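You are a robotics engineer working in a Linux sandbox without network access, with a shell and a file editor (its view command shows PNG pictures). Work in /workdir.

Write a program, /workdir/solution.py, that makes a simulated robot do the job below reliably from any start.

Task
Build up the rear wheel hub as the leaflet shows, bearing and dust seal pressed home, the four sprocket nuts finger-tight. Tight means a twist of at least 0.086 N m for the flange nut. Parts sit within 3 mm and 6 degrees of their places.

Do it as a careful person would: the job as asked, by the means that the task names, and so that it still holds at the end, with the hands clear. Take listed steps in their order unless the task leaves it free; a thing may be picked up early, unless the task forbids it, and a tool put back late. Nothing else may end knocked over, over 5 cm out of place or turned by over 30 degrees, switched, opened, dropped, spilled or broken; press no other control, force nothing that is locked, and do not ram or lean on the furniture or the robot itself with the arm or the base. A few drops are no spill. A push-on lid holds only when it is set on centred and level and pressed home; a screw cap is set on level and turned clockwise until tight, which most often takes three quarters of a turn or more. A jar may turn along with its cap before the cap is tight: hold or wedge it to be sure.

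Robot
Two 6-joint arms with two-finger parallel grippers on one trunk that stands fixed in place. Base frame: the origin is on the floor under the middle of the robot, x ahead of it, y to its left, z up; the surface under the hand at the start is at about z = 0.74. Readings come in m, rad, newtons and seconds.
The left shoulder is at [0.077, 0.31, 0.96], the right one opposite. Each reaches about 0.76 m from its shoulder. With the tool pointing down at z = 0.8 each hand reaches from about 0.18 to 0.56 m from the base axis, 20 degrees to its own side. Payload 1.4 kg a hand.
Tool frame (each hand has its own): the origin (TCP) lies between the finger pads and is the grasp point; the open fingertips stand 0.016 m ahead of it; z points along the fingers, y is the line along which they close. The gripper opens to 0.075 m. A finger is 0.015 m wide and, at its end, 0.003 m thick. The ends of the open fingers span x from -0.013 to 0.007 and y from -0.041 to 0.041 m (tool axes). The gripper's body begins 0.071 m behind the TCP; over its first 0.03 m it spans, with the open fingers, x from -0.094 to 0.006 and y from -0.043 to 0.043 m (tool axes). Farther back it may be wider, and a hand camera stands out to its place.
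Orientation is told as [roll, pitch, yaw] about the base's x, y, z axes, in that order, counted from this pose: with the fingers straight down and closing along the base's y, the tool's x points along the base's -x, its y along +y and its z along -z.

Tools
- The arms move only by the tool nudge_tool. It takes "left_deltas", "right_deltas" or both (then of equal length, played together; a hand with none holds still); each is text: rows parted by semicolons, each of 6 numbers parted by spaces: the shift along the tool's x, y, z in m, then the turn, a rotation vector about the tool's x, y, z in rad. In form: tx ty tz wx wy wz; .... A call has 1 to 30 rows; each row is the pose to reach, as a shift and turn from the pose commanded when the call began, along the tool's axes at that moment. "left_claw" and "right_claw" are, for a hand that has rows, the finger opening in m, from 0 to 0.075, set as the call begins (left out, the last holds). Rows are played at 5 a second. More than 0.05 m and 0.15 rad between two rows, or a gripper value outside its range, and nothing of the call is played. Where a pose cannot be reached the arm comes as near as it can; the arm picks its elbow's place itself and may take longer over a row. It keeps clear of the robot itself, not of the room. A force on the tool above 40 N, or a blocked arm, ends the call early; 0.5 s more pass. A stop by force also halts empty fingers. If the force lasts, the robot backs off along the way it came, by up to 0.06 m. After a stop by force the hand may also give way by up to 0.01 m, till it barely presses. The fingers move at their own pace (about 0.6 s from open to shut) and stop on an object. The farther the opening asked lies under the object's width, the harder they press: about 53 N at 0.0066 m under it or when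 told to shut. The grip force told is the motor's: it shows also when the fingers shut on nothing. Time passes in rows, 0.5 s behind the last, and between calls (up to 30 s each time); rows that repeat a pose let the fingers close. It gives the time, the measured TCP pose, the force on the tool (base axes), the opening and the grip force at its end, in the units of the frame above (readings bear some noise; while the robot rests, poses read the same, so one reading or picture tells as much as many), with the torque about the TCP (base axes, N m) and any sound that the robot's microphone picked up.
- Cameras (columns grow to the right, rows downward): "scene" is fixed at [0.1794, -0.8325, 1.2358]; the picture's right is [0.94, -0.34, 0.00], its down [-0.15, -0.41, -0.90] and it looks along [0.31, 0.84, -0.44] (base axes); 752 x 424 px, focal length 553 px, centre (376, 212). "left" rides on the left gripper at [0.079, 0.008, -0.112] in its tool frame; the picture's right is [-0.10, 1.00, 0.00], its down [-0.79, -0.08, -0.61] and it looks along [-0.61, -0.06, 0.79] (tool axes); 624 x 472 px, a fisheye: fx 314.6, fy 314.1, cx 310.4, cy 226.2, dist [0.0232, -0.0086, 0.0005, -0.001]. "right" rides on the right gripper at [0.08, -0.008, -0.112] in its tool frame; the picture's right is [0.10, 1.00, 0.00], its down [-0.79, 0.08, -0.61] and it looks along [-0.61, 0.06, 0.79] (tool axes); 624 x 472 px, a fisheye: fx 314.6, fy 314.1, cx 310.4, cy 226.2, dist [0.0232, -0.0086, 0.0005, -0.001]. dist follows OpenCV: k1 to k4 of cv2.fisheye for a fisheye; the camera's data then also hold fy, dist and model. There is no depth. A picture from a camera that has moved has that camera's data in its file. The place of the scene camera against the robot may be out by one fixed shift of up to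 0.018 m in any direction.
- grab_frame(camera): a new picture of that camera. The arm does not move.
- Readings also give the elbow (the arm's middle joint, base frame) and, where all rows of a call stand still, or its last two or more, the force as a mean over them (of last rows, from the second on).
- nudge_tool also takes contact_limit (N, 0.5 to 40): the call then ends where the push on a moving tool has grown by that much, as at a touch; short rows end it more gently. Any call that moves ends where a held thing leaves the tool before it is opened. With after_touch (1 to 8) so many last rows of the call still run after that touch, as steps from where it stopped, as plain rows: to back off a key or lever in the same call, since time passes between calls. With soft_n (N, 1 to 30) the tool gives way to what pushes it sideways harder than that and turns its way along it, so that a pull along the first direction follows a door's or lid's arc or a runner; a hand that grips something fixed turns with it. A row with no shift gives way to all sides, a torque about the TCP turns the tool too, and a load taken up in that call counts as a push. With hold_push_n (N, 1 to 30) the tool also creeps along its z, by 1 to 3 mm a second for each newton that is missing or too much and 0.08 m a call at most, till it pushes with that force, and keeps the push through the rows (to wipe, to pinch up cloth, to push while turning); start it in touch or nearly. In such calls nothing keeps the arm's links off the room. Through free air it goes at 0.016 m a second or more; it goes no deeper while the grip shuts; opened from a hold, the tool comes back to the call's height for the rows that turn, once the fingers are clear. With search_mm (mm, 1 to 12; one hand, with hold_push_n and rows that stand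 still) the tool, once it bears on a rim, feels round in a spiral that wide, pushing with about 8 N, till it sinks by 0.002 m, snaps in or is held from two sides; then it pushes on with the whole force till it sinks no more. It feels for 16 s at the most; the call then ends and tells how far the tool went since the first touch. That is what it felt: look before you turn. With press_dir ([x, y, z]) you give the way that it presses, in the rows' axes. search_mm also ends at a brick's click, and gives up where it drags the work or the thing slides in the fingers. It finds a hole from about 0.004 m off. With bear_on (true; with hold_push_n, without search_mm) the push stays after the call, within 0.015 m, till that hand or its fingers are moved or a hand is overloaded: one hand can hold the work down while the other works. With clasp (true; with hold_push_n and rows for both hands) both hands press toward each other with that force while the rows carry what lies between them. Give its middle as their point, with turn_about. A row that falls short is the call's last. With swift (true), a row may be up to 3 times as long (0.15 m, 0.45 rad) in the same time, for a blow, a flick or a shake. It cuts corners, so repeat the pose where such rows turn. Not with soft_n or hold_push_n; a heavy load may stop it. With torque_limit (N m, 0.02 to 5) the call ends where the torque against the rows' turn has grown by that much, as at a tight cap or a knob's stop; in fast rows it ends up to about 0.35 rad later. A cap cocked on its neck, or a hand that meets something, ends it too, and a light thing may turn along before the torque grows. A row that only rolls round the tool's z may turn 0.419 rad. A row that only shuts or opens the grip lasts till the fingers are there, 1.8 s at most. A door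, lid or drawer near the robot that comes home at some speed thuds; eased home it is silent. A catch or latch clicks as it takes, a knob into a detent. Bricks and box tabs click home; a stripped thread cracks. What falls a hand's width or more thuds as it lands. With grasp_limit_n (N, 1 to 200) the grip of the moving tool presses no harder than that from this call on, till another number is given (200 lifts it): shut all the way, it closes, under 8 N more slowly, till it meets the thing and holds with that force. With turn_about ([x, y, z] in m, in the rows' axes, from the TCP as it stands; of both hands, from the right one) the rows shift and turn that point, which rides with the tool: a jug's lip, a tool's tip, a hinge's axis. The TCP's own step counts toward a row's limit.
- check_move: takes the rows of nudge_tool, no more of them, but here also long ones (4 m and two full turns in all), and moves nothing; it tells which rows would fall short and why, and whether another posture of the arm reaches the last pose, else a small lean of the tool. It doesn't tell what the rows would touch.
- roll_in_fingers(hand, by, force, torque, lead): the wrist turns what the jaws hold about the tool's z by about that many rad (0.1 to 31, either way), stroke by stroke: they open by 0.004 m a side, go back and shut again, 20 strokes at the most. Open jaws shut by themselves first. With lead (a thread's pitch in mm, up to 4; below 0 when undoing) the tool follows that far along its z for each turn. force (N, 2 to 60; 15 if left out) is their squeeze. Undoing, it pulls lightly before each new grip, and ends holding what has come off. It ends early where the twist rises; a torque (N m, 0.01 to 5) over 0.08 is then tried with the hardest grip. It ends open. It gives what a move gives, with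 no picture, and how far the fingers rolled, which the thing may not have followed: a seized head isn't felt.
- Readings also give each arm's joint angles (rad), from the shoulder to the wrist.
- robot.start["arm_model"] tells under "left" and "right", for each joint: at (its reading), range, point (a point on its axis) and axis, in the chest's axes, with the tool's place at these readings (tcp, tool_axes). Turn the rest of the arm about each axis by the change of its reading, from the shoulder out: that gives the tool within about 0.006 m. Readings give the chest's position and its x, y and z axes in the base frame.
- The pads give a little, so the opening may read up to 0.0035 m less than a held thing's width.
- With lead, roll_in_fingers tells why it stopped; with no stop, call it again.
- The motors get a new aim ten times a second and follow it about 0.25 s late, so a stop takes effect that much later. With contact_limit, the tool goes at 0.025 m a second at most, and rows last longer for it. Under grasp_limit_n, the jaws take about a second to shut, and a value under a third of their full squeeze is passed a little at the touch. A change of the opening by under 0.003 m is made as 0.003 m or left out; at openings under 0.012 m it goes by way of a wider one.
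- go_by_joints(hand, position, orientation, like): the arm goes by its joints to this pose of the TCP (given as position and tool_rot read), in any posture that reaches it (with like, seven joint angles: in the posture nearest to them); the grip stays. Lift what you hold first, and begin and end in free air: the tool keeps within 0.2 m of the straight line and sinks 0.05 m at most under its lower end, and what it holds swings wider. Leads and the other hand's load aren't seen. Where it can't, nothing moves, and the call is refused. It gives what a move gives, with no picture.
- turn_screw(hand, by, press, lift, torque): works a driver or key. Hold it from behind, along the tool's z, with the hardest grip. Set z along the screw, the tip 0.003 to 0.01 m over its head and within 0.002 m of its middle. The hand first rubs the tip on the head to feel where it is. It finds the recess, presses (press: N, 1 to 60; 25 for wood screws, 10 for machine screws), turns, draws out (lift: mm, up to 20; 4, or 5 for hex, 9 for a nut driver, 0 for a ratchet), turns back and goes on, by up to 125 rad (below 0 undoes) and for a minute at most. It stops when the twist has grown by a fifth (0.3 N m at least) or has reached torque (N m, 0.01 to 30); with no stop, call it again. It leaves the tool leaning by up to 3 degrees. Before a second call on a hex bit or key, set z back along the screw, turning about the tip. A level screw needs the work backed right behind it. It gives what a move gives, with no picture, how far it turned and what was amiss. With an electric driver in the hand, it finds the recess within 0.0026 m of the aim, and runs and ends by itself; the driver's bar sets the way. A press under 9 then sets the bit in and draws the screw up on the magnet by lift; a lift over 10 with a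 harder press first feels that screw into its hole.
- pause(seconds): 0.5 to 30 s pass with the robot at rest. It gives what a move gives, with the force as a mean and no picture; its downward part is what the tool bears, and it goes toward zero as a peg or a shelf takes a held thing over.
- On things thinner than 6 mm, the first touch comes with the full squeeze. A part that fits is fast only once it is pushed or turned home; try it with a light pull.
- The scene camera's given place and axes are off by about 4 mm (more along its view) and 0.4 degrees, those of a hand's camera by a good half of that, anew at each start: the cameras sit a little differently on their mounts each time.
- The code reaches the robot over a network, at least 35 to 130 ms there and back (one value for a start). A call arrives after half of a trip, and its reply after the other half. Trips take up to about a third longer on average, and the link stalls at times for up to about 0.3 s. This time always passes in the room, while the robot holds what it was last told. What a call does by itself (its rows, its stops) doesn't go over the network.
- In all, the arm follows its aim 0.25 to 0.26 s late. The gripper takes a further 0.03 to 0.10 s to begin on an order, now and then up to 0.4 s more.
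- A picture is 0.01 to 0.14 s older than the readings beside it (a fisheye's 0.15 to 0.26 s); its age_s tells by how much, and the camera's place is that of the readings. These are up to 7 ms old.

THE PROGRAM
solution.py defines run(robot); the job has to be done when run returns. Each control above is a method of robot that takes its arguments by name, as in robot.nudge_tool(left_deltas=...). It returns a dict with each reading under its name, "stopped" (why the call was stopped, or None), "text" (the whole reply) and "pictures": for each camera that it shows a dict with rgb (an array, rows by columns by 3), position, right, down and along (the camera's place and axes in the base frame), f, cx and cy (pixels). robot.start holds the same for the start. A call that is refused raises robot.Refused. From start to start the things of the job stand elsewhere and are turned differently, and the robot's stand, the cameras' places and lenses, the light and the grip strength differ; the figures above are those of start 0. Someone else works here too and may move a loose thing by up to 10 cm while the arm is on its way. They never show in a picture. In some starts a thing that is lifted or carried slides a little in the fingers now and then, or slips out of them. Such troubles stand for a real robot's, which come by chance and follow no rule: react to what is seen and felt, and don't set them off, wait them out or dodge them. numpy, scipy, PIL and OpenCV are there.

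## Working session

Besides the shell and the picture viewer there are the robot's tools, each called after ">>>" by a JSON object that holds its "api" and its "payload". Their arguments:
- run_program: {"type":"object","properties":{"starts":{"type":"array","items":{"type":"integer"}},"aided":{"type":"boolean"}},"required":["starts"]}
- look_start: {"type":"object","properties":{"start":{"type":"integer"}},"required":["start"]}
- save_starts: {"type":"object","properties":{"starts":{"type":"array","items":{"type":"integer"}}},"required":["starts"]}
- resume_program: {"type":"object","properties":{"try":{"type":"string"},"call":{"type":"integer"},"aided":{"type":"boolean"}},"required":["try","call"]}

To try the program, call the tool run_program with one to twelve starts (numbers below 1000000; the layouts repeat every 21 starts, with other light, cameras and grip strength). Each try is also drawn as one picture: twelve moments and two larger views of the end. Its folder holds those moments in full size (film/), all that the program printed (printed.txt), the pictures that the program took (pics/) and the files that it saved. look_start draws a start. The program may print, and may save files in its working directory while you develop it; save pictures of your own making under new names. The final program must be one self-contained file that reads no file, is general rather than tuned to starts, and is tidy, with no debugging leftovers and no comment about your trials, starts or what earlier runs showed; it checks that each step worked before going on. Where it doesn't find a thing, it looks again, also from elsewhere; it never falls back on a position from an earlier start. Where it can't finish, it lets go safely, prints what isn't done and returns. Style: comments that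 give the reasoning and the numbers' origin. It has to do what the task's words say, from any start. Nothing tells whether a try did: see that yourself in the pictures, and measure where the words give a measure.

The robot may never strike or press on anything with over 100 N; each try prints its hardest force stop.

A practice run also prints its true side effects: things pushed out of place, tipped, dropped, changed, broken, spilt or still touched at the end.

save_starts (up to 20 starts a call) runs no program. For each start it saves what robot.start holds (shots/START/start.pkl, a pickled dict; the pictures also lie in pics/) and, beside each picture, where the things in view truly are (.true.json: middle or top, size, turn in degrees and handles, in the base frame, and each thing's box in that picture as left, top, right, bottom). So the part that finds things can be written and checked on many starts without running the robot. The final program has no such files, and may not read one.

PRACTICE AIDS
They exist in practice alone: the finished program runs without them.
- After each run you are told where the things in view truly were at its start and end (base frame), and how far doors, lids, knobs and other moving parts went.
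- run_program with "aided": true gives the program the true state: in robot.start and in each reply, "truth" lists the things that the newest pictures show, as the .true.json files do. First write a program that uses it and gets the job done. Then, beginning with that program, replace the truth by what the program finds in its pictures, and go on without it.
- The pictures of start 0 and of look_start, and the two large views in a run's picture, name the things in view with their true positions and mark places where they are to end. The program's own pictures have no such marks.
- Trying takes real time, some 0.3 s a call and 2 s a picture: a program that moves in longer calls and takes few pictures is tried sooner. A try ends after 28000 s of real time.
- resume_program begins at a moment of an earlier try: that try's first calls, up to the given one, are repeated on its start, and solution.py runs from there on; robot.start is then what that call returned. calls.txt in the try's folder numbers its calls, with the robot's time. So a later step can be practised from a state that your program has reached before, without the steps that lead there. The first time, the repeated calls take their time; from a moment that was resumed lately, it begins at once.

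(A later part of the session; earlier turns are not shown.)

```bash
cd /workdir; cat src/d_arm.py; cat dev/mk.sh; cat dev/ed.py
```

```text
# ---------------------------------------------------------------- the arms

SHOULDERS = {"left": np.array([0.06, 0.3, 0.96]), "right": np.array([0.06, -0.3, 0.96])}
# From the arm's model: shoulder offset, upper arm, forearm (across, along), wrist, and the TCP
# along and beside the roll axis.
SHOULDER, UPPER, FORE, WRIST, REACH, ASIDE = 0.02, 0.264, (0.06, 0.245), 0.074, 0.1663, 0.044
FORE_LENGTH, FORE_ANGLE = np.hypot(*FORE), np.arctan2(*FORE)
# The elbow stays bent by 0.36 rad: nearer the stretch, the joints' friction reads as a force that stops the arm.
LIMITS = np.array([[-1.7, -0.6, FORE_ANGLE + 0.36, -1.5, -1.2, -2.0], [1.7, 1.9, 2.6, 1.5, 1.2, 2.0]])
STIFFNESS = np.array([80.0, 80.0, 80.0, 10.0, 10.0, 10.0])
# What may be amiss with an arm, as standard deviations: the zero of each joint, the sag of
# three joints, the place and the tilt of its foot, and the camera's seat (shift, turn).
ERROR_SIZES = np.r_[np.array([1.5, 1.5, 1.5, 4, 2, 4, 0.4, 0.4, 0.6]) * DEG, [12 * MM] * 3, [0.7 * DEG] * 2,
                    np.array([1.5, 1.5, 3.5]) * MM, [0.25 * DEG] * 3]


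def forward(joints):
    """The TCP's pose, from the shoulder, for one set of joint angles or a stack of them."""
    swing, upper, elbow, pitch, side, roll = np.moveaxis(joints, -1, 0)
    fore, wrist = upper + elbow - FORE_ANGLE, upper + elbow + pitch
    out = SHOULDER + UPPER * np.sin(upper) + FORE_LENGTH * np.sin(fore) + WRIST * np.sin(wrist)
    up = UPPER * np.cos(upper) + FORE_LENGTH * np.cos(fore) + WRIST * np.cos(wrist)
    axes = (Rotation.from_euler("ZYX", np.stack([swing, wrist, side], -1)) * Rotation.from_rotvec(roll[..., None] * UP)).as_matrix()
    pose = np.zeros(axes.shape[:-2] + (4, 4))
    pose[..., :3, :3], pose[..., 3, 3] = axes, 1
    pose[..., :3, 3] = np.stack([out * np.cos(swing), out * np.sin(swing), up], -1) + axes @ [ASIDE, 0, REACH]
    return pose


def backward(pose):
    """The joint angles, elbow up, for a pose from the shoulder; a stretched arm if it is too far."""
    x, z = pose[..., :3, 0], pose[..., :3, 2]
    wrist = pose[..., :3, 3] - ASIDE * x - REACH * z
    swing = heading(wrist)
    ahead = np.stack([np.cos(swing), np.sin(swing), 0 * swing], -1)
    slope = np.arctan2(dot(z, ahead), z[..., 2]) % (2 * np.pi)
    out, up = dot(wrist, ahead) - SHOULDER - WRIST * np.sin(slope), wrist[..., 2] - WRIST * np.cos(slope)
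    bend = np.arccos(np.clip((out ** 2 + up ** 2 - UPPER ** 2 - FORE_LENGTH ** 2) / (2 * UPPER * FORE_LENGTH), -1, 1))
    upper = np.arctan2(out, up) - np.arctan2(FORE_LENGTH * np.sin(bend), UPPER + FORE_LENGTH * np.cos(bend))
    level = np.cos(slope)[..., None] * ahead - np.sin(slope)[..., None] * UP
    side, roll = np.arcsin(dot(z, np.cross(ahead, UP))), np.arctan2(dot(np.cross(level, x), z), dot(level, x))
    return np.stack([swing, upper, bend + FORE_ANGLE, slope - upper - bend - FORE_ANGLE, side, roll], -1)


def joint_errors(joints, errors):
    """What the joints truly have over their readings: their zeros, and a sag with the links' weight."""
    upper, fore, wrist = np.moveaxis(np.sin(np.cumsum(joints[..., 1:4], -1) - [0, FORE_ANGLE, 0]), -1, 0)
    elbow, none = fore + 0.4 * wrist, 0 * wrist
    return errors[:6] + np.stack([none, errors[6] * (1.5 * upper + elbow), errors[7] * elbow, errors[8] * wrist, none, none], -1)


def jacobian(joints):
    return offset(forward(joints), forward(joints + 1e-5 * np.eye(6))).T / 1e-5


class Arm:
    """One arm with its camera. Poses are true ones; joint angles are as the motors read them."""

    def __init__(self, robot, side, readings):
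        self.robot, self.side, self.readings = robot, side, readings
        self.errors = np.zeros(len(ERROR_SIZES))
        self.given_mount = inverse(self.read_pose()) @ camera_pose(robot.start["pictures"][side])
        self.aim, self.adrift, self.snapped = self.joints(), True, False

    # -- what the arm reads, and where it truly is

    def read_pose(self):
        axes = Rotation.from_euler("xyz", self.readings[self.side + "_tool_rot"]).as_matrix() @ DOWNWARD
        return rigid(axes, self.readings[self.side + "_position"])

    def joints(self, read=None):
        return backward(shift(*-SHOULDERS[self.side]) @ (self.read_pose() if read is None else read))

    def opening(self):
        return self.readings[self.side + "_grip_width"]

    def foot(self, errors):
        return shift(*SHOULDERS[self.side] + errors[9:12]) @ turn(*errors[12:14])

    def mount(self, errors=None):
        errors = self.errors if errors is None else errors
        return self.given_mount @ shift(*errors[14:17]) @ turn(*errors[17:20])

    def true_pose(self, joints, errors=None):
        errors = self.errors if errors is None else errors
        return self.foot(errors) @ forward(joints + joint_errors(joints, errors))

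    def pose(self):
        return self.true_pose(self.joints())

    def solve(self, pose):
        true = backward(inverse(self.foot(self.errors)) @ pose)
        return true - joint_errors(true - self.errors[:6], self.errors)

    def slack(self, pose):
        """How many radians the tightest joint has to spare at this pose; below 0 it is out of reach."""
        joints = self.solve(pose)
        # The elbow has to stay bent both as it is read and as it truly is.
        least = LIMITS[0] + [0, 0, max(-self.errors[2], 0), 0, 0, 0]
        return np.minimum(joints - least, LIMITS[1] - joints).min(axis=-1)

    # -- moving

    def play(self, path, claw=None, **options):
        """Commands a list of joint angles, one a row. Returns why the call stopped early, if it did."""
        for first in range(0, len(path), 30):
            rows = np.array(path[first:first + 30])
            steps = offset(np.eye(4), inverse(forward(self.aim)) @ forward(rows))
            options[self.side + "_deltas"] = "; ".join(" ".join(f"{value:.5f}" for value in step) for step in steps)
            if claw is not None:
                options[self.side + "_claw"] = float(np.clip(claw, 0, 0.075))
            reply = self.robot.nudge_tool(**options)
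            self.readings.update(reply)
            # A push fit snaps as it takes and pops as it lets go.
            for sound in re.findall(r"\b(snap|pop)\b", reply["text"]):
                self.snapped = sound == "snap"
            self.adrift |= bool(reply["stopped"]) or "out of reach" in reply["text"]
            self.aim = self.joints() if "the measured one" in reply["text"] else rows[-1]
            if reply["stopped"]:
                return reply["stopped"]
        return None

    def anchor(self):
        """Rows count from the commanded pose, which is unsure after a stop. In free air, this sets it anew."""
        pose, joints = shift(*SHOULDERS[self.side]) @ forward(self.aim), self.readings[self.side + "_joint angles"]
        angles = Rotation.from_matrix(pose[:3, :3] @ DOWNWARD).as_euler("xyz")
        self.readings.update(self.robot.go_by_joints(hand=self.side, position=pose[:3, 3].tolist(), orientation=angles.tolist(), like=list(joints)))
        self.adrift = False

    def rows_to(self, joints, pace=35 * MM, start=None):
        """Even steps of the joints, short enough for the limits of a row (0.05 m, 0.15 rad)."""
        start = self.aim if start is None else start
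        for count in itertools.count(1):
            path = np.linspace(start, joints, count + 1)
            poses = forward(path)
            steps = offset(poses[:-1], poses[1:])
            if length(steps[:, :3]).max() <= pace and length(steps[:, 3:]).max() <= 0.14:
                return list(path[1:])

    def look(self):
        picture = self.robot.grab_frame(camera=self.side)["pictures"][self.side]
        return View(picture, self, self.joints(camera_pose(picture) @ inverse(self.given_mount)), self.opening())


class Calibration:
    """Finds both arms' errors from pictures of their own fingers and of parts that stand on the bench."""

    def __init__(self, arms):
        self.arms, self.sightings, self.finger_sightings, self.landmarks = arms, [], [], {}

    @staticmethod
    def whitener(fit, floor):
        """Scales a pose's residual to unit variance; `floor` is what the model itself leaves unexplained."""
        return np.linalg.inv(np.linalg.cholesky(np.linalg.inv(fit.weight + np.diag(1 / spread(300, 300, 90, 90) ** 2)) + np.diag(floor ** 2)))

    def add(self, view, fit, part):
        self.landmarks.setdefault(part, np.r_[fit.pose[:2, 3], yaw_of(fit.pose)])
        self.sightings.append((view.arm, view.joints, view.to_camera @ fit.pose, self.whitener(fit, spread(0.7, 0.7, 0.15, 0.15)), part))

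    def add_fingers(self, view):
        shape = fingers(view.opening)
        fit = view.fit(shape, view.slide(shape, view.tool, 12, past_hand=False), spread(4, 4, 0.3, 0.3), reach=5, past_hand=False)
        if fit.match > 0.6:
            self.finger_sightings.append((view.arm, view.tool, view.to_camera @ fit.pose, self.whitener(fit, spread(0.1, 0.1, 0.05, 0.05))))

    def residuals(self, values):
        count = len(ERROR_SIZES)
        poses = {part: upright((x, y, TABLE), yaw) for part, (x, y, yaw) in zip(self.landmarks, values[len(self.arms) * count:].reshape(-1, 3))}
        blocks = []
        for index, arm in enumerate(self.arms):
            errors = values[index * count:(index + 1) * count]
            mount = arm.mount(errors)
            blocks += [white @ offset(tool, tool @ mount @ seen) for who, tool, seen, white in self.finger_sightings if who is arm]
            own = [sighting[1:] for sighting in self.sightings if sighting[0] is arm]
            if own:
                joints, seen, white, parts = zip(*own)
                miss = offset(np.array([poses[part] for part in parts]), arm.true_pose(np.array(joints), errors) @ mount @ np.array(seen))
                miss[:, 5] = wrapped(miss[:, 5], np.pi / 2)
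                blocks += list(np.einsum("nij,nj->ni", white, miss))
        return np.array(blocks)

    def solve(self):
        values = np.concatenate([arm.errors for arm in self.arms] + list(self.landmarks.values()))
        prior = np.r_[np.tile(1 / ERROR_SIZES ** 2, len(self.arms)), np.zeros(3 * len(self.landmarks))]
        for count in range(4):
            miss = self.residuals(values)
            slopes = np.stack([(self.residuals(values + step) - miss).ravel() for step in 1e-6 * np.eye(len(values))], 1) / 1e-6
            # Once the estimate is near, a sighting that disagrees with the rest counts for less.
            weights = np.repeat(1 / (1 + (miss ** 2).sum(axis=1) / 25 * (count > 0)), 6)
            values = values - np.linalg.solve(slopes.T @ (slopes * weights[:, None]) + np.diag(prior + 1),
                                              slopes.T @ (weights * miss.ravel()) + prior * values)
        for arm in self.arms:
            arm.errors, values = np.split(values, [len(ERROR_SIZES)])
        for part, (x, y, yaw) in zip(list(self.landmarks), values.reshape(-1, 3)):
            self.landmarks[part], part.pose = np.array([x, y, yaw]), upright((x, y, TABLE), yaw)
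        return (miss ** 2).sum(axis=1)

#!/bin/bash
# dev build: mk.sh "{'until':3}"   final build: mk.sh final
cd /workdir
if [ "$1" = final ]; then cat src/[a-z]_*.py | grep -v '^ *LOG(' > solution.py; else echo "${1:-dict()}" > dev/cfg.txt; cat src/[a-z]_*.py dev/log.py > solution.py; fi
python -m py_compile solution.py
def sub(f,a,b):
    import glob
    f=glob.glob('/workdir/src/'+f+'_*.py')[0] if len(f)==1 else f
    s=open(f).read(); assert s.count(a)==1,(f,a[:70],s.count(a)); open(f,'w').write(s.replace(a,b))
def between(f,a,b,new):
    import glob
    f=glob.glob('/workdir/src/'+f+'_*.py')[0] if len(f)==1 else f
    s=open(f).read(); assert s.count(a)==1,(f,a[:70],s.count(a)); i=s.index(a); j=s.index(b,i+1) if b else len(s); open(f,'w').write(s[:i]+new+s[j:])
```

```bash
cd /workdir; cat src/e_bench.py
```

```text
# ---------------------------------------------------------------- the kinds of parts

ALL_TURNS = np.array([turn(z=yaw) for yaw in np.arange(24) * 15 * DEG])
LEANS = tuple(np.arange(14) * 0.07)       # at 0.91 rad the camera comes down to the bench
SURE, DOUBTFUL = 0.6, 0.4        # shares of a shape's edges that match: on bare wood about 0.2 do
TIPS = 16 * MM                   # from the TCP to the fingertips


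def round_grips(radius, z, width, angles, at=0):
    """Grips (x, y, height of the fingertips, yaw, width) that close along a radius of a circle about (at, 0)."""
    return [(at + radius * np.cos(a), radius * np.sin(a), z, a + side * np.pi / 2, width) for a in angles for side in (-1, 1)]


class Kind:
    """A sort of part. It looks alike in `turns` places round its axis (0: in all), and `discs` (x, y, radius, top) cover it."""

    def __init__(self, name, shape, colour, grips, count=1, turns=0, discs=None, rough=(), weight=0.3, rest=0, squeeze=200):
        self.name, self.shape, self.colour, self.count, self.turns = name, shape, colour, count, turns
        self.grips, self.rough, self.weight, self.rest, self.squeeze = grips, list(rough), weight, rest * MM, squeeze
        self.discs = np.array(discs or [(0, 0, shape.radius / MM, shape.height / MM)]) * MM
        self.radius = (length(self.discs[:, :2]) + self.discs[:, 2]).max()
        self.sort, self.postures, self.flips, self.sure = self, [self], [], SURE
        self.hull = np.vstack([arc(radius, z, at=(x, y))[::3, :3] * MM for x, y, radius, top in self.discs / MM for z in (0, top)])

    def may_fall(self, rotation, turns, discs, grips, flips, sure=SURE):
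        """Adds a way to lie. Let go after any of the rotations `flips` (in degrees, the best first), it lies nearer to upright."""
        shape = Shape([self.shape.sharp], self.shape.solid, self.shape.barrels, self.shape.set_on_bench(rotation))
        fallen = Kind(self.name, shape, self.colour, grips, turns=turns, discs=discs, squeeze=min(self.squeeze, 20))
        fallen.sort, fallen.flips = self, [shape.set_on_bench(turn(*np.multiply(flip, DEG))) for flip in flips]
        fallen.sure = sure
        self.postures.append(fallen)

    def yaws(self):
        """The turns to start a fit from: so close that the part's rim moves by 7 mm from one to the next."""
        return np.arange(0, 2 * np.pi / self.turns - 0.01, min(7 * MM / self.radius, 20 * DEG)) if self.turns else [0.0]

    def likenesses(self):
        """The turns that leave the part as it is."""
        return ALL_TURNS[::len(ALL_TURNS) // self.turns if self.turns else 1]

    def doubt(self, across):
        """How far a part that stands on the bench may be from where it is thought to be; the rack may tilt its sprocket."""
        return spread(across, 3, 3, 6) if self.rest else spread(across, 1.5, 0.4, 8)

    @functools.cache
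    def grasps(self, leans, rough):
        """The tool's poses in the part's frame, with the width, the lean and a cost for each."""
        grasps = []
        for (x, y, z, yaw, width, *cost), lean in itertools.product(self.grips + self.rough * rough, leans):
            # The more the fingers lean, the more it is a corner, 6 mm off the axis, that grips and that is lowest.
            corner = 5.4 * np.sin(lean)
            tips = tool_pose(np.array([x, y, z + (6 - abs(corner)) * abs(np.sin(lean))]) * MM, yaw, lean)
            grasps.append((tips @ shift(x=-corner * MM, z=-TIPS), width * MM, lean, abs(lean) + sum(cost)))
        return [np.array(column) for column in zip(*grasps)]


ROUND, HALF_ROUND, QUARTERS = np.arange(36) * 10 * DEG, np.arange(18) * 10 * DEG, np.arange(4) * 90 * DEG
# The hub is drawn along by its wall, clear of the ribs and above the flange.
HUBS = Kind("hub", HUB, "grey", round_grips(58.4, 54, 4.2, np.add.outer(QUARTERS, np.arange(25, 66, 10) * DEG).ravel()),
            turns=4, discs=[(0, 0, 72, 50.3), (0, 0, 60.5, 62)], weight=0)
CARRIERS = Kind("carrier", CARRIER, "grey", round_grips(0, 27, 51.6, QUARTERS[:2]), turns=4,
                discs=[(0, 0, 58, 24), (0, 0, 49, 41)], weight=4.7)
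# The sprocket is wider than the fingers open, so they take it between bore and rim. It lies on a rack.
SPROCKETS = Kind("sprocket", SPROCKET, "black", round_grips(49.7, 1, 47, ROUND), turns=4, discs=[(0, 0, 74, 6)], weight=6.2, rest=9)
# A damper is taken lightly, since it squashes, and across its middle, where it hangs level. Failing that it is taken
# by one lobe; out of reach, askew; at worst from corner to corner, which mostly just spins it round.
DAMPERS = Kind("damper", DAMPER, "black",
               round_grips(39.3, 14, 31.5, [0], -POCKET) + [(*grip, 0.35) for grip in round_grips(40, 15, 30.6, (-0.41, 0.41), -POCKET)],
               count=4, turns=1, squeeze=15, discs=[(1, 17.5, 21, 22), (1, -17.5, 21, 22)],
               rough=[(x, y, 12, yaw + skew, width, 0.45) for x, y, _, yaw, width in round_grips(40, 0, 31, (-0.5, -0.3, 0.3, 0.5), -POCKET)
                      for skew in (-0.15, 0, 0.15)]
               + [(-7.5, side * 10.3, 12, side * 67 * DEG + yaw, 58, 1.1) for side in (-1, 1) for yaw in QUARTERS[1::2]])
BEARINGS = Kind("bearing", BEARING, "red", round_grips(0, 5.5, 36.6, HALF_ROUND))
# The seal is soft; held by its wall it stays round.
SEALS = Kind("seal", SEAL, "green", round_grips(16, 2.5, 8, ROUND), squeeze=12)
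TUBES = Kind("tube", TUBE, "black", round_grips(0, 21, 18.9, HALF_ROUND))
COLLARS = Kind("collar", COLLAR, "plain", round_grips(0, 12, 22.4, HALF_ROUND))
NUTS = Kind("nut", NUT, "brass", round_grips(0, 4.5, 13, np.arange(3) * np.pi / 3), count=4, turns=6, squeeze=30)
# Large parts come first, so that no small one is made out in a piece of a large one.
KINDS = [HUBS, CARRIERS, SPROCKETS, DAMPERS, BEARINGS, SEALS, TUBES, COLLARS, NUTS]

# How a part may lie that has slipped out of the fingers. Taken with the fingers leaning one way and let go with them
# leaning the other, it turns by a right angle or so; the rest it falls by itself, or it takes a second go.
FLIP_LEANS = tuple(np.arange(-8, 14) * 0.07)
TUBES.may_fall(turn(y=90 * DEG), 2, [(x, 0, 12.6, 19) for x in (-8.5, 8.5)], [(x, 0, 3, yaw, 18.9) for x in (-6, 0) for yaw in (0, np.pi)],
               [(0, 85, 0), (0, 74, 0)])
COLLARS.may_fall(turn(y=90 * DEG), 2, [(0, 0, 15.5, 22.4)], [(x, 0, 5, yaw, 22.4) for x in (0, 3) for yaw in (0, np.pi)],
                 [(0, -80, 0), (0, -66, 0)], sure=0.5)
NUTS.may_fall(turn(y=100 * DEG), 1, [(0, 0, 10, 17)], [(x, 0, 3, yaw, 15.5) for x in (0, 2) for yaw in (0, np.pi)], [(0, -85, 0), (0, -70, 0)], sure=0.53)
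NUTS.may_fall(turn(y=np.pi), 6, [(0, 0, 8.6, 12)], [(0, 0, 5, yaw, 17) for yaw in (0, np.pi)], [(0, 85, 0), (0, 68, 0)])
# Upside down, a damper is taken by one lobe and stood on the other. From its outer or inner side or either end,
# it is tipped toward its bridge.
DAMPERS.may_fall(turn(y=np.pi), 1, [(0, 17.5, 21, 22), (0, -17.5, 21, 22)], round_grips(40, 13, 30.6, (np.pi - 0.5, np.pi + 0.5), POCKET),
                 [angle * np.array([side * np.cos(0.5), -np.sin(0.5), 0]) for angle in (105, 95, 85) for side in (-1, 1)])
for SPIN, TOP, PLACES in ((0, 36, (-14, 14)), (180, 36, (-14, 14)), (135, 52, (-13,)), (-135, 52, (13,))):
    DAMPERS.may_fall(turn(y=90 * DEG) @ turn(z=SPIN * DEG), 1, [(0, y, 16, TOP) for y in (-20, 0, 20)],
                     [(0, y, TOP - 16, yaw, 22) for y in PLACES for yaw in QUARTERS[1::2]], [(0, -55, 0), (0, -45, 0)], sure=0.68)


class Part:
    def __init__(self, kind, pose):
        self.kind, self.shape, self.pose, self.level, self.fitted = kind, kind.shape, pose, TABLE, False

    def discs(self):
        """Rows of x, y, radius and the height of the top, on the bench."""
        tops = apply(self.pose, self.kind.discs[:, [0, 1, 3]])
        return np.c_[tops[:, :2], self.kind.discs[:, 2], tops[:, 2]]



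# ---------------------------------------------------------------- the bench and what lies on it

CELL = 2.5 * MM
GRID = np.stack(np.meshgrid(np.arange(0.2, 0.96, CELL), np.arange(-0.7, 0.7, CELL), indexing="ij"), -1)


def disc(radius):
    return cv2.getStructuringElement(cv2.MORPH_ELLIPSE, (2 * round(radius / CELL) + 1,) * 2)


def lookup(chart, points):
    cells = np.clip(np.round((points[..., :2] - GRID[0, 0]) / CELL).astype(int), 0, np.array(chart.shape) - 1)
    return chart[cells[..., 0], cells[..., 1]]


def largest_patch(mask):
    """The convex hull of a mask's largest patch."""
    count, patches, sizes, _ = cv2.connectedComponentsWithStats(mask)
    hull = np.zeros_like(mask)
    if count > 1:
        cv2.fillConvexPoly(hull, cv2.convexHull(cv2.findNonZero(np.uint8(patches == 1 + sizes[1:, -1].argmax()))), 1)
    return hull


def stencil(kind, yaw):
    """Weights that count the cells under a part for it and those just round it against it."""
    half = round(kind.radius / CELL) + 5
    inside = np.zeros((2 * half + 1,) * 2, np.uint8)
    corners = np.round(apply(turn(z=yaw), kind.hull)[:, 1::-1] / CELL * 16).astype(np.int32) + 16 * half
    cv2.fillConvexPoly(inside, cv2.convexHull(corners), 1, shift=4)
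    inside, around = cv2.erode(inside, disc(CELL)), cv2.dilate(inside, disc(4 * CELL)) - inside
    return inside / inside.sum() - 0.7 * around / around.sum()


class Bench:
    def __init__(self):
        self.parts = []
        self.lost = []                               # kinds and last places of parts that have yet to be looked for
        self.dropped = set()                         # the kinds of which one may have fallen over
        self.hints = []                              # places where something was seen that may be a missing part
        # How far each cell lies inside the bench's free top. Until that is seen, it is taken to be what both hands reach.
        self.margin = np.min((0.24, 0.35) - abs(GRID - (0.54, 0)), axis=-1)
        # The leaflet's ends in y and its foot as a polynomial in y. Until it is seen, it is taken to be near and wide.
        self.leaflet = -1.0, 1.0, [0.0, 0.62]

    def all(self, kind):
        return [part for part in self.parts if part.kind.sort is kind]

    def missing(self):
        return [kind for kind in KINDS if len(self.all(kind)) < kind.count]

    def around(self, pose, *but):
        """The parts, as (shape, pose), that are near enough to hide something at this pose."""
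        return [(part.shape, part.pose) for part in self.parts
                if part not in but and length(part.pose[:2, 3] - pose[:2, 3]) < part.kind.radius + 0.1]

    def votes(self, views, colour, z, farthest):
        """For each cell at height z: how many views show it in this colour, and how many show it at all."""
        shown, seen = np.zeros((2, *GRID.shape[:2]), np.float32)
        for view in views:
            unexplained = np.uint8(view.past_hand)
            for part in self.parts:
                cv2.fillConvexPoly(unexplained, cv2.convexHull(np.int32(np.round(view.project(apply(part.pose, part.kind.hull))))), 0)
            unexplained = cv2.erode(unexplained, np.ones((7, 7)))
            pixels = np.float32(view.project(np.dstack([GRID, np.full(GRID.shape[:2], z)])))
            near = length(GRID - view.eye[:2]) < farthest
            shown += near * cv2.remap(unexplained * view.colours[colour], pixels, None, cv2.INTER_NEAREST)
            seen += near * cv2.remap(unexplained, pixels, None, cv2.INTER_NEAREST)
        return shown, seen

    def best_views(self, views, kind, pose, *but):
        """The views that show most of a part at this pose, the best first."""
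        whole, shown = [], []
        for view in views:
            if view.in_frame(view.project(apply(pose, kind.hull))).mean() > 0.75:
                extents = [view.trace(edges, pose)[3].sum() for edges in (
                    view.seen_edges(kind.shape, pose, self.around(pose, *but)), view.seen_edges(kind.shape, pose, (), past_hand=False))]
                if extents[0] > 0.6 * extents[1]:
                    shown.append((extents[0], view))
        return [view for _, view in sorted(shown, key=lambda pair: -pair[0])]

    def refine(self, view, shape, guess, doubt, pixels, *but, yaws=(0,), reach=5):
        """The best fit of a shape within so many pixels of `guess`, from a start at each of these further turns."""
        others, fits = self.around(guess, *but), []
        for yaw in yaws:
            start = guess @ turn(z=yaw)
            # The slide gives a direction; the range is that which departs least from the guess, above all in height.
            ray = view.slide(shape, start, pixels, others)[:3, 3] - view.eye
            weighted = ray / doubt[:3] ** 2
            start = rigid(start[:3, :3], view.eye + ray * (weighted @ (guess[:3, 3] - view.eye)) / (weighted @ ray))
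            fits.append(view.fit(shape, start, doubt, others, reach))
        return max(fits, key=lambda fit: fit.match)

    def patches(self, views, kind):
        """Where a patch of this kind's colour and size stands out, as (score, pose), the likeliest first."""
        level = TABLE + kind.rest
        shown, seen = self.votes(views, kind.colour, level + kind.shape.height / 2, 0.45)
        # Floor and leaflet are grey and black too: along their borders nothing stands out.
        share = np.where(self.margin > 0, shown / (seen + 0.3), kind.colour in ("plain", "grey", "black"))
        yaws = kind.yaws()[::2] if kind.turns == 1 else [0.0]
        scores = np.array([cv2.filter2D(share, -1, stencil(kind, yaw)) for yaw in yaws])
        scores *= (self.margin > 0) & (self.gaps(GRID) > 0.5 * kind.discs[0, 2])
        while scores.max() > 0.28:
            index, *cell = np.unravel_index(scores.argmax(), scores.shape)
            yield scores.max(), upright((*GRID[tuple(cell)], level), yaws[index])
            scores *= length(GRID - GRID[tuple(cell)]) > max(kind.radius, 0.02)

    def identify(self, views, kinds, guess, *but):
        """The part, of one of these kinds, that explains most of what the best two views show near `guess`, and how well it matches."""
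        found = []
        for view in self.best_views(views, kinds[0], guess, *but)[:2]:
            for kind in kinds:
                # A damper's patch tells which way it lies, though not which is its front; unless it stands on end.
                lengthwise = kind.sort is DAMPERS and kind.shape.height < 0.04
                yaws = np.add.outer([0, np.pi], [-0.2, 0, 0.2]).ravel() if lengthwise else kind.yaws()
                found.append(self.refine(view, kind.shape, guess, kind.doubt(8), 12 + 12 * (kind.shape.height > 0.04), *but, yaws=yaws))
        if not found:
            return None, 0
        fits = np.reshape(found, (-1, len(kinds))).T
        evidence = [sum(fit.extent * (fit.match - kind.sure + 0.2) for fit in each) for kind, each in zip(kinds, fits)]
        best = max(fits[np.argmax(evidence)], key=lambda fit: fit.match)
        LOG("identify", views, kinds, guess, fits, evidence)
        return Part(kinds[np.argmax(evidence)], best.pose), best.match

    def search(self, views):
        """Adds the missing parts that these views show."""
        self.hints = []
        for kind in self.missing():
            for score, guess in itertools.islice(self.patches(views, kind), 6 if kind.radius > 0.03 else 20):
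                # The more ways a part may lie, the sooner something else fits: only a clear patch may be a fallen part.
                part, match = self.identify(views, kind.postures if kind in self.dropped and score > 0.4 else [kind], guess)
                LOG("patch", kind.name, guess[:2, 3], float(score), float(match))
                free = part and lookup(self.margin, part.pose[:2, 3]) > 3 * MM and self.gaps(part.pose[:2, 3]) > 0.5 * kind.discs[0, 2]
                if free and match > part.kind.sure:
                    self.parts.append(part)
                elif lookup(self.margin, guess[:2, 3]) > 0.015:
                    self.hints.append((score, kind, guess[:2, 3]))
                if kind not in self.missing():
                    break

    def resight(self, view, part, pixels):
        """Takes a loose part's place from this view. Returns how well it matched there."""
        guess = part.pose if part.kind.rest else levelled(part.pose, part.level)
        # A nut's flats show only from close by.
        yaws = np.array([0, -20, 20]) * DEG if part.kind.sort is NUTS and pixels > 5 else [0]
        fit = self.refine(view, part.shape, guess, part.kind.doubt(0.4 * pixels), pixels, part, yaws=yaws)
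        if fit.match > DOUBTFUL:
            part.pose = fit.pose if part.kind.rest else levelled(fit.pose, fit.pose[2, 3])
        LOG("sight", part, view, fit.match, guess)
        return fit.match

    def lose(self, part):
        self.parts.remove(part)
        self.lost.append((part.kind.sort, part.pose[:2, 3]))
        self.dropped.add(part.kind.sort)

    def review(self, view, *but):
        """Checks the loose parts near the hand, and strikes out those that are no longer where they were."""
        for part in [part for part in self.parts if not part.fitted and part not in but]:
            if length(part.pose[:2, 3] - view.tool[:2, 3]) < 0.1 + part.kind.radius and self.best_views([view], part.kind, part.pose, part):
                if self.resight(view, part, 12) < DOUBTFUL - 0.07:
                    self.lose(part)

    def discs(self, *but):
        return np.vstack([np.zeros((0, 4))] + [part.discs() for part in self.parts if part not in but])

    def gaps(self, places, *but):
        """How far these places lie from the nearest part."""
        return functools.reduce(np.minimum, (length(places[..., :2] - (x, y)) - radius for x, y, radius, _ in self.discs(*but)), 1.0)

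    def chart(self, views):
        """Finds the bench's top from where the views show wood, and on it the leaflet from where they show paper."""
        wood, seen = self.votes(views, "wood", TABLE, 0.6)
        paper, _ = self.votes(views, "grey", TABLE, 0.6)
        top = largest_patch(cv2.erode(np.uint8(wood > 0.6 * seen), disc(CELL)))
        paper = top * (paper > 0.5 * seen) * (wood < 0.15 * seen)
        for operation, radius in ((cv2.MORPH_CLOSE, 0.005), (cv2.MORPH_OPEN, 0.015), (cv2.MORPH_CLOSE, 0.04)):
            paper = cv2.morphologyEx(paper, operation, disc(radius))
        paper = largest_patch(paper)
        if paper.any():
            # Of the leaning leaflet only the foot is seen where it is.
            columns = np.flatnonzero(paper.any(axis=0))
            x, y = GRID[paper.argmax(axis=0)[columns], columns].T
            foot = np.polyfit(y[len(y) // 5:-len(y) // 5], x[len(y) // 5:-len(y) // 5], 1)
            ends = y[x < np.polyval(foot, y) + 0.03]
            self.leaflet = ends.min(), ends.max(), foot
        self.margin = np.minimum(cv2.distanceTransform(top, cv2.DIST_L2, 5) * CELL,
                                 self.off_leaflet(np.dstack([GRID, np.full(top.shape, TABLE)])))

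    def off_leaflet(self, points):
        """How far points are from the leaflet. It leans back by some 30 degrees; 24 are allowed for."""
        right, left, foot = self.leaflet
        x, y, z = np.moveaxis(points, -1, 0)
        return np.maximum(np.maximum(right - y, y - left), 0.91 * (np.polyval(foot, y) + 0.45 * (z - TABLE) - x)) - 4 * MM

    def clearance(self, points, *but):
        """For each set of points: how near it comes to the leaflet or a part."""
        least = self.off_leaflet(points).min(axis=-1)
        for x, y, radius, top in self.discs(*but):
            least = np.minimum(least, np.maximum(length(points[..., :2] - (x, y)) - radius, points[..., 2] - top).min(axis=-1))
        return least

    def skyline(self):
        """The height of the highest part; that of the hub, if it is yet to be found."""
        return max(TABLE + HUB.height, self.discs()[:, 3].max(initial=0))
```

```bash
cd /workdir; cat dev/log.py; cat dev/dry.py; cat dev/dryall.sh; nproc; ls runs | tail -30
```

```text
# ---- development logger (never part of the final program)
import pickle, os, traceback, io
np.set_printoptions(precision=3,suppress=True,linewidth=200)
DEV=dict(n=0,t=0,truth=[],pic=0,step=0,job=None)
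def W(*a):
    with open('log.txt','a') as f: print('#%d t%.0f'%(DEV['n'],DEV['t']),*a,file=f)
def mm(v): return '['+' '.join('%.1f'%x for x in np.ravel(v)*1e3)+']'
def six(v): return '['+' '.join('%.1f'%x for x in v*([1e3]*3+[57.3]*3))+']'
def extra(r): return ' | '.join(l for l in r['text'].split('\n') if not l.startswith(('time','left_','right_','chest','stops so far')) and 'joints allow' not in l and l)
class Spy:
    def __init__(s,robot): s.robot=robot; s.start=robot.start; s.Refused=robot.Refused
    def __getattr__(s,k):
        def f(**a):
            try: r=getattr(s.robot,k)(**a)
            except s.Refused as e: W('REFUSED',k,e); raise
            DEV['n']+=1; DEV['t']=r.get('time',DEV['t'])
            if k=='grab_frame': DEV['truth']=r.get('truth') or []
            elif extra(r) and 'go_by' not in k: W('  said:',extra(r)[:200])
            return r
        return f
def draw(view,items,name=None,half=None,size=400):
    pts=[]
    for shape,pose,*o in items:
        e=view.seen_edges(shape,pose,o[0] if o else ())
        if len(e)==0: continue
        _,px,n,_=view.trace(e,pose); m,c=view.nearest_edges(px,n,2); pts.append(np.c_[px,(abs(m)<.6)&(c>.5)])
    pts=np.vstack(pts) if pts else np.array([[312,230,0.]])
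    c=(pts[:,:2].max(0)+pts[:,:2].min(0))/2; hw=half or max(45,np.ptp(pts[:,:2],axis=0).max()/2+15); sc=size/2/hw
    M=np.array([[sc,0,size/2-c[0]*sc],[0,sc,size/2-c[1]*sc]]); im=cv2.warpAffine(view.rgb[...,::-1].copy(),M,(size,size),flags=cv2.INTER_CUBIC)
    for u in pts: cv2.circle(im,tuple(int(v) for v in (u[:2]@M[:,:2].T+M[:,2])*16),14,(0,255,0) if u[2] else (0,0,255),-1,cv2.LINE_AA,4)
    if name:
        os.makedirs('d',exist_ok=True); cv2.putText(im,name,(3,14),0,.5,(0,255,255),1); cv2.imwrite('d/'+name+'.jpg',im,[1,88])
    return im
class Pk(pickle.Pickler):
    def persistent_id(s,o):
        if isinstance(o,Spy): return 'robot'
        if isinstance(o,(Kind,Shape)):
            for k,v in globals().items():
                if v is o: return k
            for K in KINDS:
                for i,P in enumerate(K.postures):
                    if o is P or o is P.shape: return 'KINDS[%d].postures[%d]'%(KINDS.index(K),i)+('' if o is P else '.shape')
        if isinstance(o,type) and o.__name__=='Refused': return 'refused'
        if isinstance(o,type) and globals().get(o.__name__) is o and o.__name__ in('Job','Hand','Bench','Part','View','Fit','Arm','Calibration'): return o.__name__
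def dump(name,o):
    with open(name,'wb') as f: Pk(f).dump(o)
def load(name,robot=None):
    class U(pickle.Unpickler):
        def persistent_load(s,k): return robot if k=='robot' else getattr(robot,'Refused',None) if k=='refused' else eval(k)
    return U(open(name,'rb')).load()
def keep(tag,view,**o):
    os.makedirs('k',exist_ok=True); v=View.__new__(View); v.__dict__={k:x for k,x in view.__dict__.items() if k not in('image','grain','colours','past_hand','arm')}
    dump('k/%04d_%s.pkl'%(DEV['n'],tag),dict(view=v,truth=DEV['truth'],**o))
TN=dict(sprocket='chain')
def true_of(kind,near):
    L=[t for t in DEV['truth'] if TN.get(kind.name,kind.name) in t['name'] and not(kind.name=='sprocket' and 'carrier' in t['name'])]
    if L:
        t=min(L,key=lambda t:length(np.array(t['centre'][:2])-near[:2])); return np.array([*t['centre'][:2],t['foot_top_z'][0]]),t
    return None,None
def true_rel(part_kind,pose):
    J=DEV['job']; b,_=true_of(J.base.kind,J.base.pose[:3,3])
    if b is None: return ''
    p,t=true_of(part_kind,pose[:3,3]+b-J.base.pose[:3,3])
    return '' if p is None else 'TRUE-est %s h%.0f'%(mm((p-b)-(pose[:3,3]-J.base.pose[:3,3])),1e3*np.ptp(t['foot_top_z']))
def LOG(tag,*a):
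    J=DEV['job']; name='%04d_%s'%(DEV['n'],tag)
    if tag in('ferry','drag','fetch','flip'):
        p=a[0]; W(tag,p.part.kind.name,p.hand.side,'lean %.2f cost %.2f'%(np.arccos(min(1,-p.grasp[2,2])),p.cost),mm(p.part.pose[:2,3]),'->',mm(p.goal[:2,3]))
    elif tag=='gauge':
        rel,held,base,view,hand=a; W(tag,six(rel),'m %.2f %.2f'%(held.match,base.match),'w%.1f'%(hand.opening()*1e3),true_rel(hand.part.kind,held.pose))
        draw(view,[(hand.part.shape,held.pose,J.bench.around(J.base.pose)),(J.base.shape,J.base.pose,J.bench.around(J.base.pose,J.base)+[(hand.part.shape,held.pose)])],name); keep(tag,view,held=hand.part,fit=held,parts=J.bench.parts,base=J.base)
    elif tag=='height':
        part,h,fit,view=a; W(tag,part.kind.name,'%.1f tilt %.1f m %.2f'%(h*1e3,tilt_of(inverse(J.base.pose)@fit.pose)/DEG,fit.match),true_rel(part.kind,fit.pose))
        draw(view,[(part.shape,fit.pose,J.bench.around(part.pose,part))],name); keep(tag,view,part=part,parts=J.bench.parts,base=J.base)
    elif tag=='identify':
        views,kinds,guess,fits,ev=a
        if len(kinds)>1 and max(f.match for f in fits.ravel())>.45:
            p,t=true_of(kinds[0],guess[:3,3]); W(tag,kinds[0].name,mm(guess[:2,3]),'->',np.argmax(ev),np.round(ev),[round(float(max(f.match for f in e)),2) for e in fits],'TRUE',t and (mm(p-guess[:3,3]),t.get('tilt'),'h%.0f'%(1e3*np.ptp(t['foot_top_z']))))
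            best=fits[np.argmax(ev)]; v=J.bench.best_views(views,kinds[0],guess)[0]; draw(v,[(kinds[np.argmax(ev)].shape,best[0].pose)],name+'%d'%(guess[1,3]*1e3)); keep(tag+'%d'%(guess[1,3]*1e3),v,guess=guess,sort=kinds[0],parts=J.bench.parts)
    elif tag=='patch':
        if J.bench.dropped and a[2]>.35: W(tag,a[0],mm(a[1]),'s %.2f m %.2f'%a[2:])
    elif tag=='base':
        view,fit,others,held=a; d=offset(J.base.pose,fit.pose)
        if fit.match<.5 or (not held and (length(d[:3])>.004 or abs(d[5])>.02)): W('  base m %.2f'%fit.match,six(d)); draw(view,[(J.base.shape,fit.pose,others)],name); keep(tag,view,parts=J.bench.parts,base=J.base,others=others)
    elif tag=='sight':
        part,view,m,old=a; (m<.6 or length(offset(old,part.pose)[:3])>.0025) and W(tag,part.kind.name,'m %.2f moved'%m,six(offset(old,part.pose)),'z %.1f'%(1e3*(part.pose[2,3]-TABLE))); draw(view,[(part.shape,part.pose)],name)
    elif tag=='grip':
        hand,view,fit,grasp=a; W(tag,'w%.1f m %.2f'%(hand.opening()*1e3,fit.match),'off',six(offset(np.eye(4),grasp@hand.grip))); draw(view,[(hand.part.shape,fit.pose)],name)
    elif tag=='arrive':
        h,P=a
        with open('arrive.txt','a') as f: _print(DEV['n'],int(h.side=='left'),h.part.kind.weight if h.part else 0,h.arrivals,*np.r_[P[:3,3],offset(h.pose(),P),h.trim].round(5),file=f)
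    elif tag=='held':
        hand,view,fit,guess=a
        if length(offset(guess,fit.pose)[:3])>.001 or fit.match<.55: W('  held m %.2f slid'%fit.match,six(offset(guess,fit.pose))); draw(view,[(hand.part.shape,fit.pose)],name)
    elif tag in('circle','press','stroke','miss'): W(tag,*[six(x) if isinstance(x,np.ndarray) else '%.4g'%x if isinstance(x,float) else x for x in a])
    else: W(tag,*['%.4g'%x if isinstance(x,float) else x for x in a])
def upgrade(job):
    fresh=Job(job.hands[0].robot)
    for o,f in [(job,fresh),(job.bench,fresh.bench),*zip(job.hands,fresh.hands)]:
        for k,v in f.__dict__.items(): o.__dict__.setdefault(k,v)
_print=print
def print(*a,**k):
    if not k: W('>>',*a)
    if k or not str(a[0]).startswith('Done'): _print(*[str(x)[:110] for x in a] if not k else a,**k)
def run(robot):
    R=Spy(robot); cfg=eval(open('/workdir/dev/cfg.txt').read())
    if cfg.get('resume'):
        S=load(cfg['resume'],R); job=S['job']; DEV.update(n=S['n'],step=S['step']); job.refusal=R.Refused; upgrade(job); exec(cfg.get('fix',''))
    else: job=Job(R)
    DEV['job']=job; left=[s for s in job.steps()[DEV['step']:cfg.get('until')] if s[0] not in cfg.get('skip',())]
    try:
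        while left and job.persevere(left[0][1]):
            print('Done:',left.pop(0)[0]); DEV['step']+=1
            r=job.hands[0].readings; r.pop('pictures',None); dump('ck%02d.pkl'%DEV['step'],dict(job=job,n=DEV['n'],step=DEV['step'])); W('CHECKPOINT',DEV['step'])
        job.persevere(job.withdraw)
    except Exception: _print(traceback.format_exc()[-700:]); W(traceback.format_exc())
    print('Not done: '+left[0][0] if left else 'ALL DONE','t=%.0f'%DEV['t'])
_run=run
def run(robot):
    cfg=eval(open('/workdir/dev/cfg.txt').read())
    if not cfg.get('exp'): return _run(robot)
    R=Spy(robot)
    if cfg.get('resume'): S=load(cfg['resume'],R); job=S['job']; DEV.update(n=S['n'],step=S['step']); job.refusal=R.Refused; upgrade(job)
    else: job=Job(R)
    DEV['job']=job; g=dict(globals(),job=job,R=R); exec(open('/workdir/dev/'+cfg['exp']).read(),g)
# offline dry run of the planner on the true layouts
from off import *
import off
R=pickle.load(open('/workdir/dev/benches.pkl','rb')); KN={k.name:k for k in KINDS}
start=pickle.load(open('/workdir/shots/0/start.pkl','rb'))
class FR:
    class Refused(Exception): pass
FR.start=start
log=[]
def LOG(tag,*a):
    if tag in('ferry','drag','fetch','flip'):
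        p=a[0]; lean=np.arccos(min(1,-p.grasp[2,2])); log.append('%s%s.%s(%.1f,%.1f)'%({'ferry':'>>','drag':'==','fetch':'','flip':'~~'}[tag],p.part.kind.name[:3],p.hand.side[0],lean,p.cost))
    if tag=='site': log.append('site%s c%.1f from%s'%(a[0].round(2),a[1],a[2].round(2)))
off.LOG=LOG
def put(self,path,claw=None,**o):
    self.aim=path[-1]; P=shift(*SHOULDERS[self.side])@forward(self.aim)
    self.readings[self.side+'_position']=P[:3,3]; self.readings[self.side+'_tool_rot']=Rotation.from_matrix(P[:3,:3]@DOWNWARD).as_euler('xyz')
    if claw is not None and not self.part: self.readings[self.side+'_grip_width']=max(claw,0)
    self.rows=getattr(self,'rows',0)+len(path)+3
    c=self.clearance(self.true_pose(np.array(path)),self.opening(),*[p for p in self.bench.parts if p.fitted or p is getattr(self,'tgt',None)]).min()
    if c<0: log.append('HIT%.0f'%(c*1e3))
Arm.play=put; Arm.anchor=lambda s:setattr(s,'adrift',False); Hand.give=lambda s,j,f,point=0:np.zeros(6)
def take(self,part,grasp,width):
    self.tgt=part; depth=part.shape.height-apply(grasp,(0,0,TIPS))[2]
    hover=self.within_reach(shift(z=max(depth+.03,.05))@part.pose@grasp); self.travel(hover,min(width+GAP,.075),rest=0); self.arrive(hover); self.arrive(part.pose@grasp)
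    self.readings[self.side+'_grip_width']=width; self.bench.parts.remove(part); self.part,self.grip,self.width=part,inverse(grasp),width
Hand.take=take; Hand.look=lambda s:None; Hand.see_held=lambda s,*a:None; Hand.sight=lambda s,*a:None
def seat(self,kind,places):
    hand,place=self.fetch(kind,places,self.hands if kind is not NUTS else [self.nearest_hand(self.site)],(self.lean,) if kind is NUTS else LEANS[:{SPROCKETS: 10, SEALS: 4}.get(kind, 6)]); S=SEATS[kind]; g=self.base.pose@place@shift(z=(S.rim+HOVER)*MM); hand.carry_over(g); hand.arrive(g@inverse(hand.grip)); hand.arrive(shift(z=(S.low-S.rim-HOVER)*MM)@g@inverse(hand.grip))
    part=hand.let_go(self.base.pose@place@shift(z=S.home*MM)); part.fitted=True; hand.rise()
    if kind is not NUTS: h,P=self.pressing(place@shift(z=S.home*MM+part.shape.height),PRESSES[kind][0],ALL_TURNS[::12] if kind is DAMPERS else ALL_TURNS); self.visit(h,P,SHUT); (h is not hand or P[2,2]>-.99) and log.append('p%s%.1f'%(h.side[0],np.arccos(-P[2,2])))
    return part
Job.see_base=lambda *a:None
Job.seat=seat
def fit_nut(s,stud):
    hand, at = s.nearest_hand(s.site), (s.base.pose @ stud)[:3, 3]; ahead = heading(at - SHOULDERS[hand.side])
    s.lean = next((lean for lean in LEANS[:3] if hand.slack(tool_pose(at + 0.075 * UP, ahead, lean)) > 0.1), LEANS[3]); s.seat(NUTS,[stud])
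Job.fit_nut=fit_nut
def find(s,kind):
    L=[p for p in s.bench.all(kind) if not p.fitted]
    if not L: raise KeyError(kind.name)
    return L
Job.find=find
Job.look_for_lost=lambda s:None; Bench.lose=lambda s,p:log.append('raked')
ims=[]
for i in (list(map(int,sys.argv[1:])) or range(20)):
    r=R[i]; J=Job(FR); B=J.bench; log.clear(); t0=time.time()
    B.parts=[Part(KN[n],P) for n,P in r['parts']]; J.base=B.all(HUBS)[0]; [B.parts.remove(p) for p in B.all(HUBS)[1:]]; J.rack=B.all(SPROCKETS)[0].pose[:2,3].copy() if B.all(SPROCKETS) else None
    if r['margin'] is not None: B.margin,B.leaflet=r['margin'],r['leaflet']
    else:
        c=r['lf'][0]['centre'] if r['lf'] else (.8,0); B.leaflet=c[1]-.21,c[1]+.21,[0,c[0]-.098]; edge=min(.33,min(p.pose[0,3]-p.kind.radius*.5 for p in B.parts))
        B.margin=np.minimum(np.minimum(GRID[...,0]-edge,.55-abs(GRID[...,1])),B.off_leaflet(np.dstack([GRID,np.full(GRID.shape[:2],TABLE)])))
    for name,step in J.steps()[1:]:
        try: step()
        except Setback as e: log.append('!!%s: %s'%(name,e)); break
        except KeyError as e: log.append('(no %s)'%e)
    print(i,'%.0fs'%(time.time()-t0),'rows',sum(getattr(h,'rows',0) for h in J.hands),' '.join(log).replace('0.','.'),flush=True)
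cd /workdir/dev; seq 0 19 | OMP_NUM_THREADS=1 xargs -P 2 -n 1 python dry.py > /tmp/dry.txt 2>&1; sort -n /tmp/dry.txt | grep -E '!!|HIT|\(no|Error' | cut -c1-700; sort -n /tmp/dry.txt | awk '{n=gsub(/>>/,""); printf "%s:%d ", $1, n}'
2
034_start6
034_start7
034_start8
034_start9
035_start10
035_start15
035_start6
035_start7
035_start8
035_start9
036_start16
036_start17
036_start6
036_start7
036_start8
036_start9
037_start16
037_start17
037_start6
037_start7
037_start8
037_start9
038_start0
038_start1
038_start10
038_start13
038_start14
038_start2
038_start3
038_start4
```

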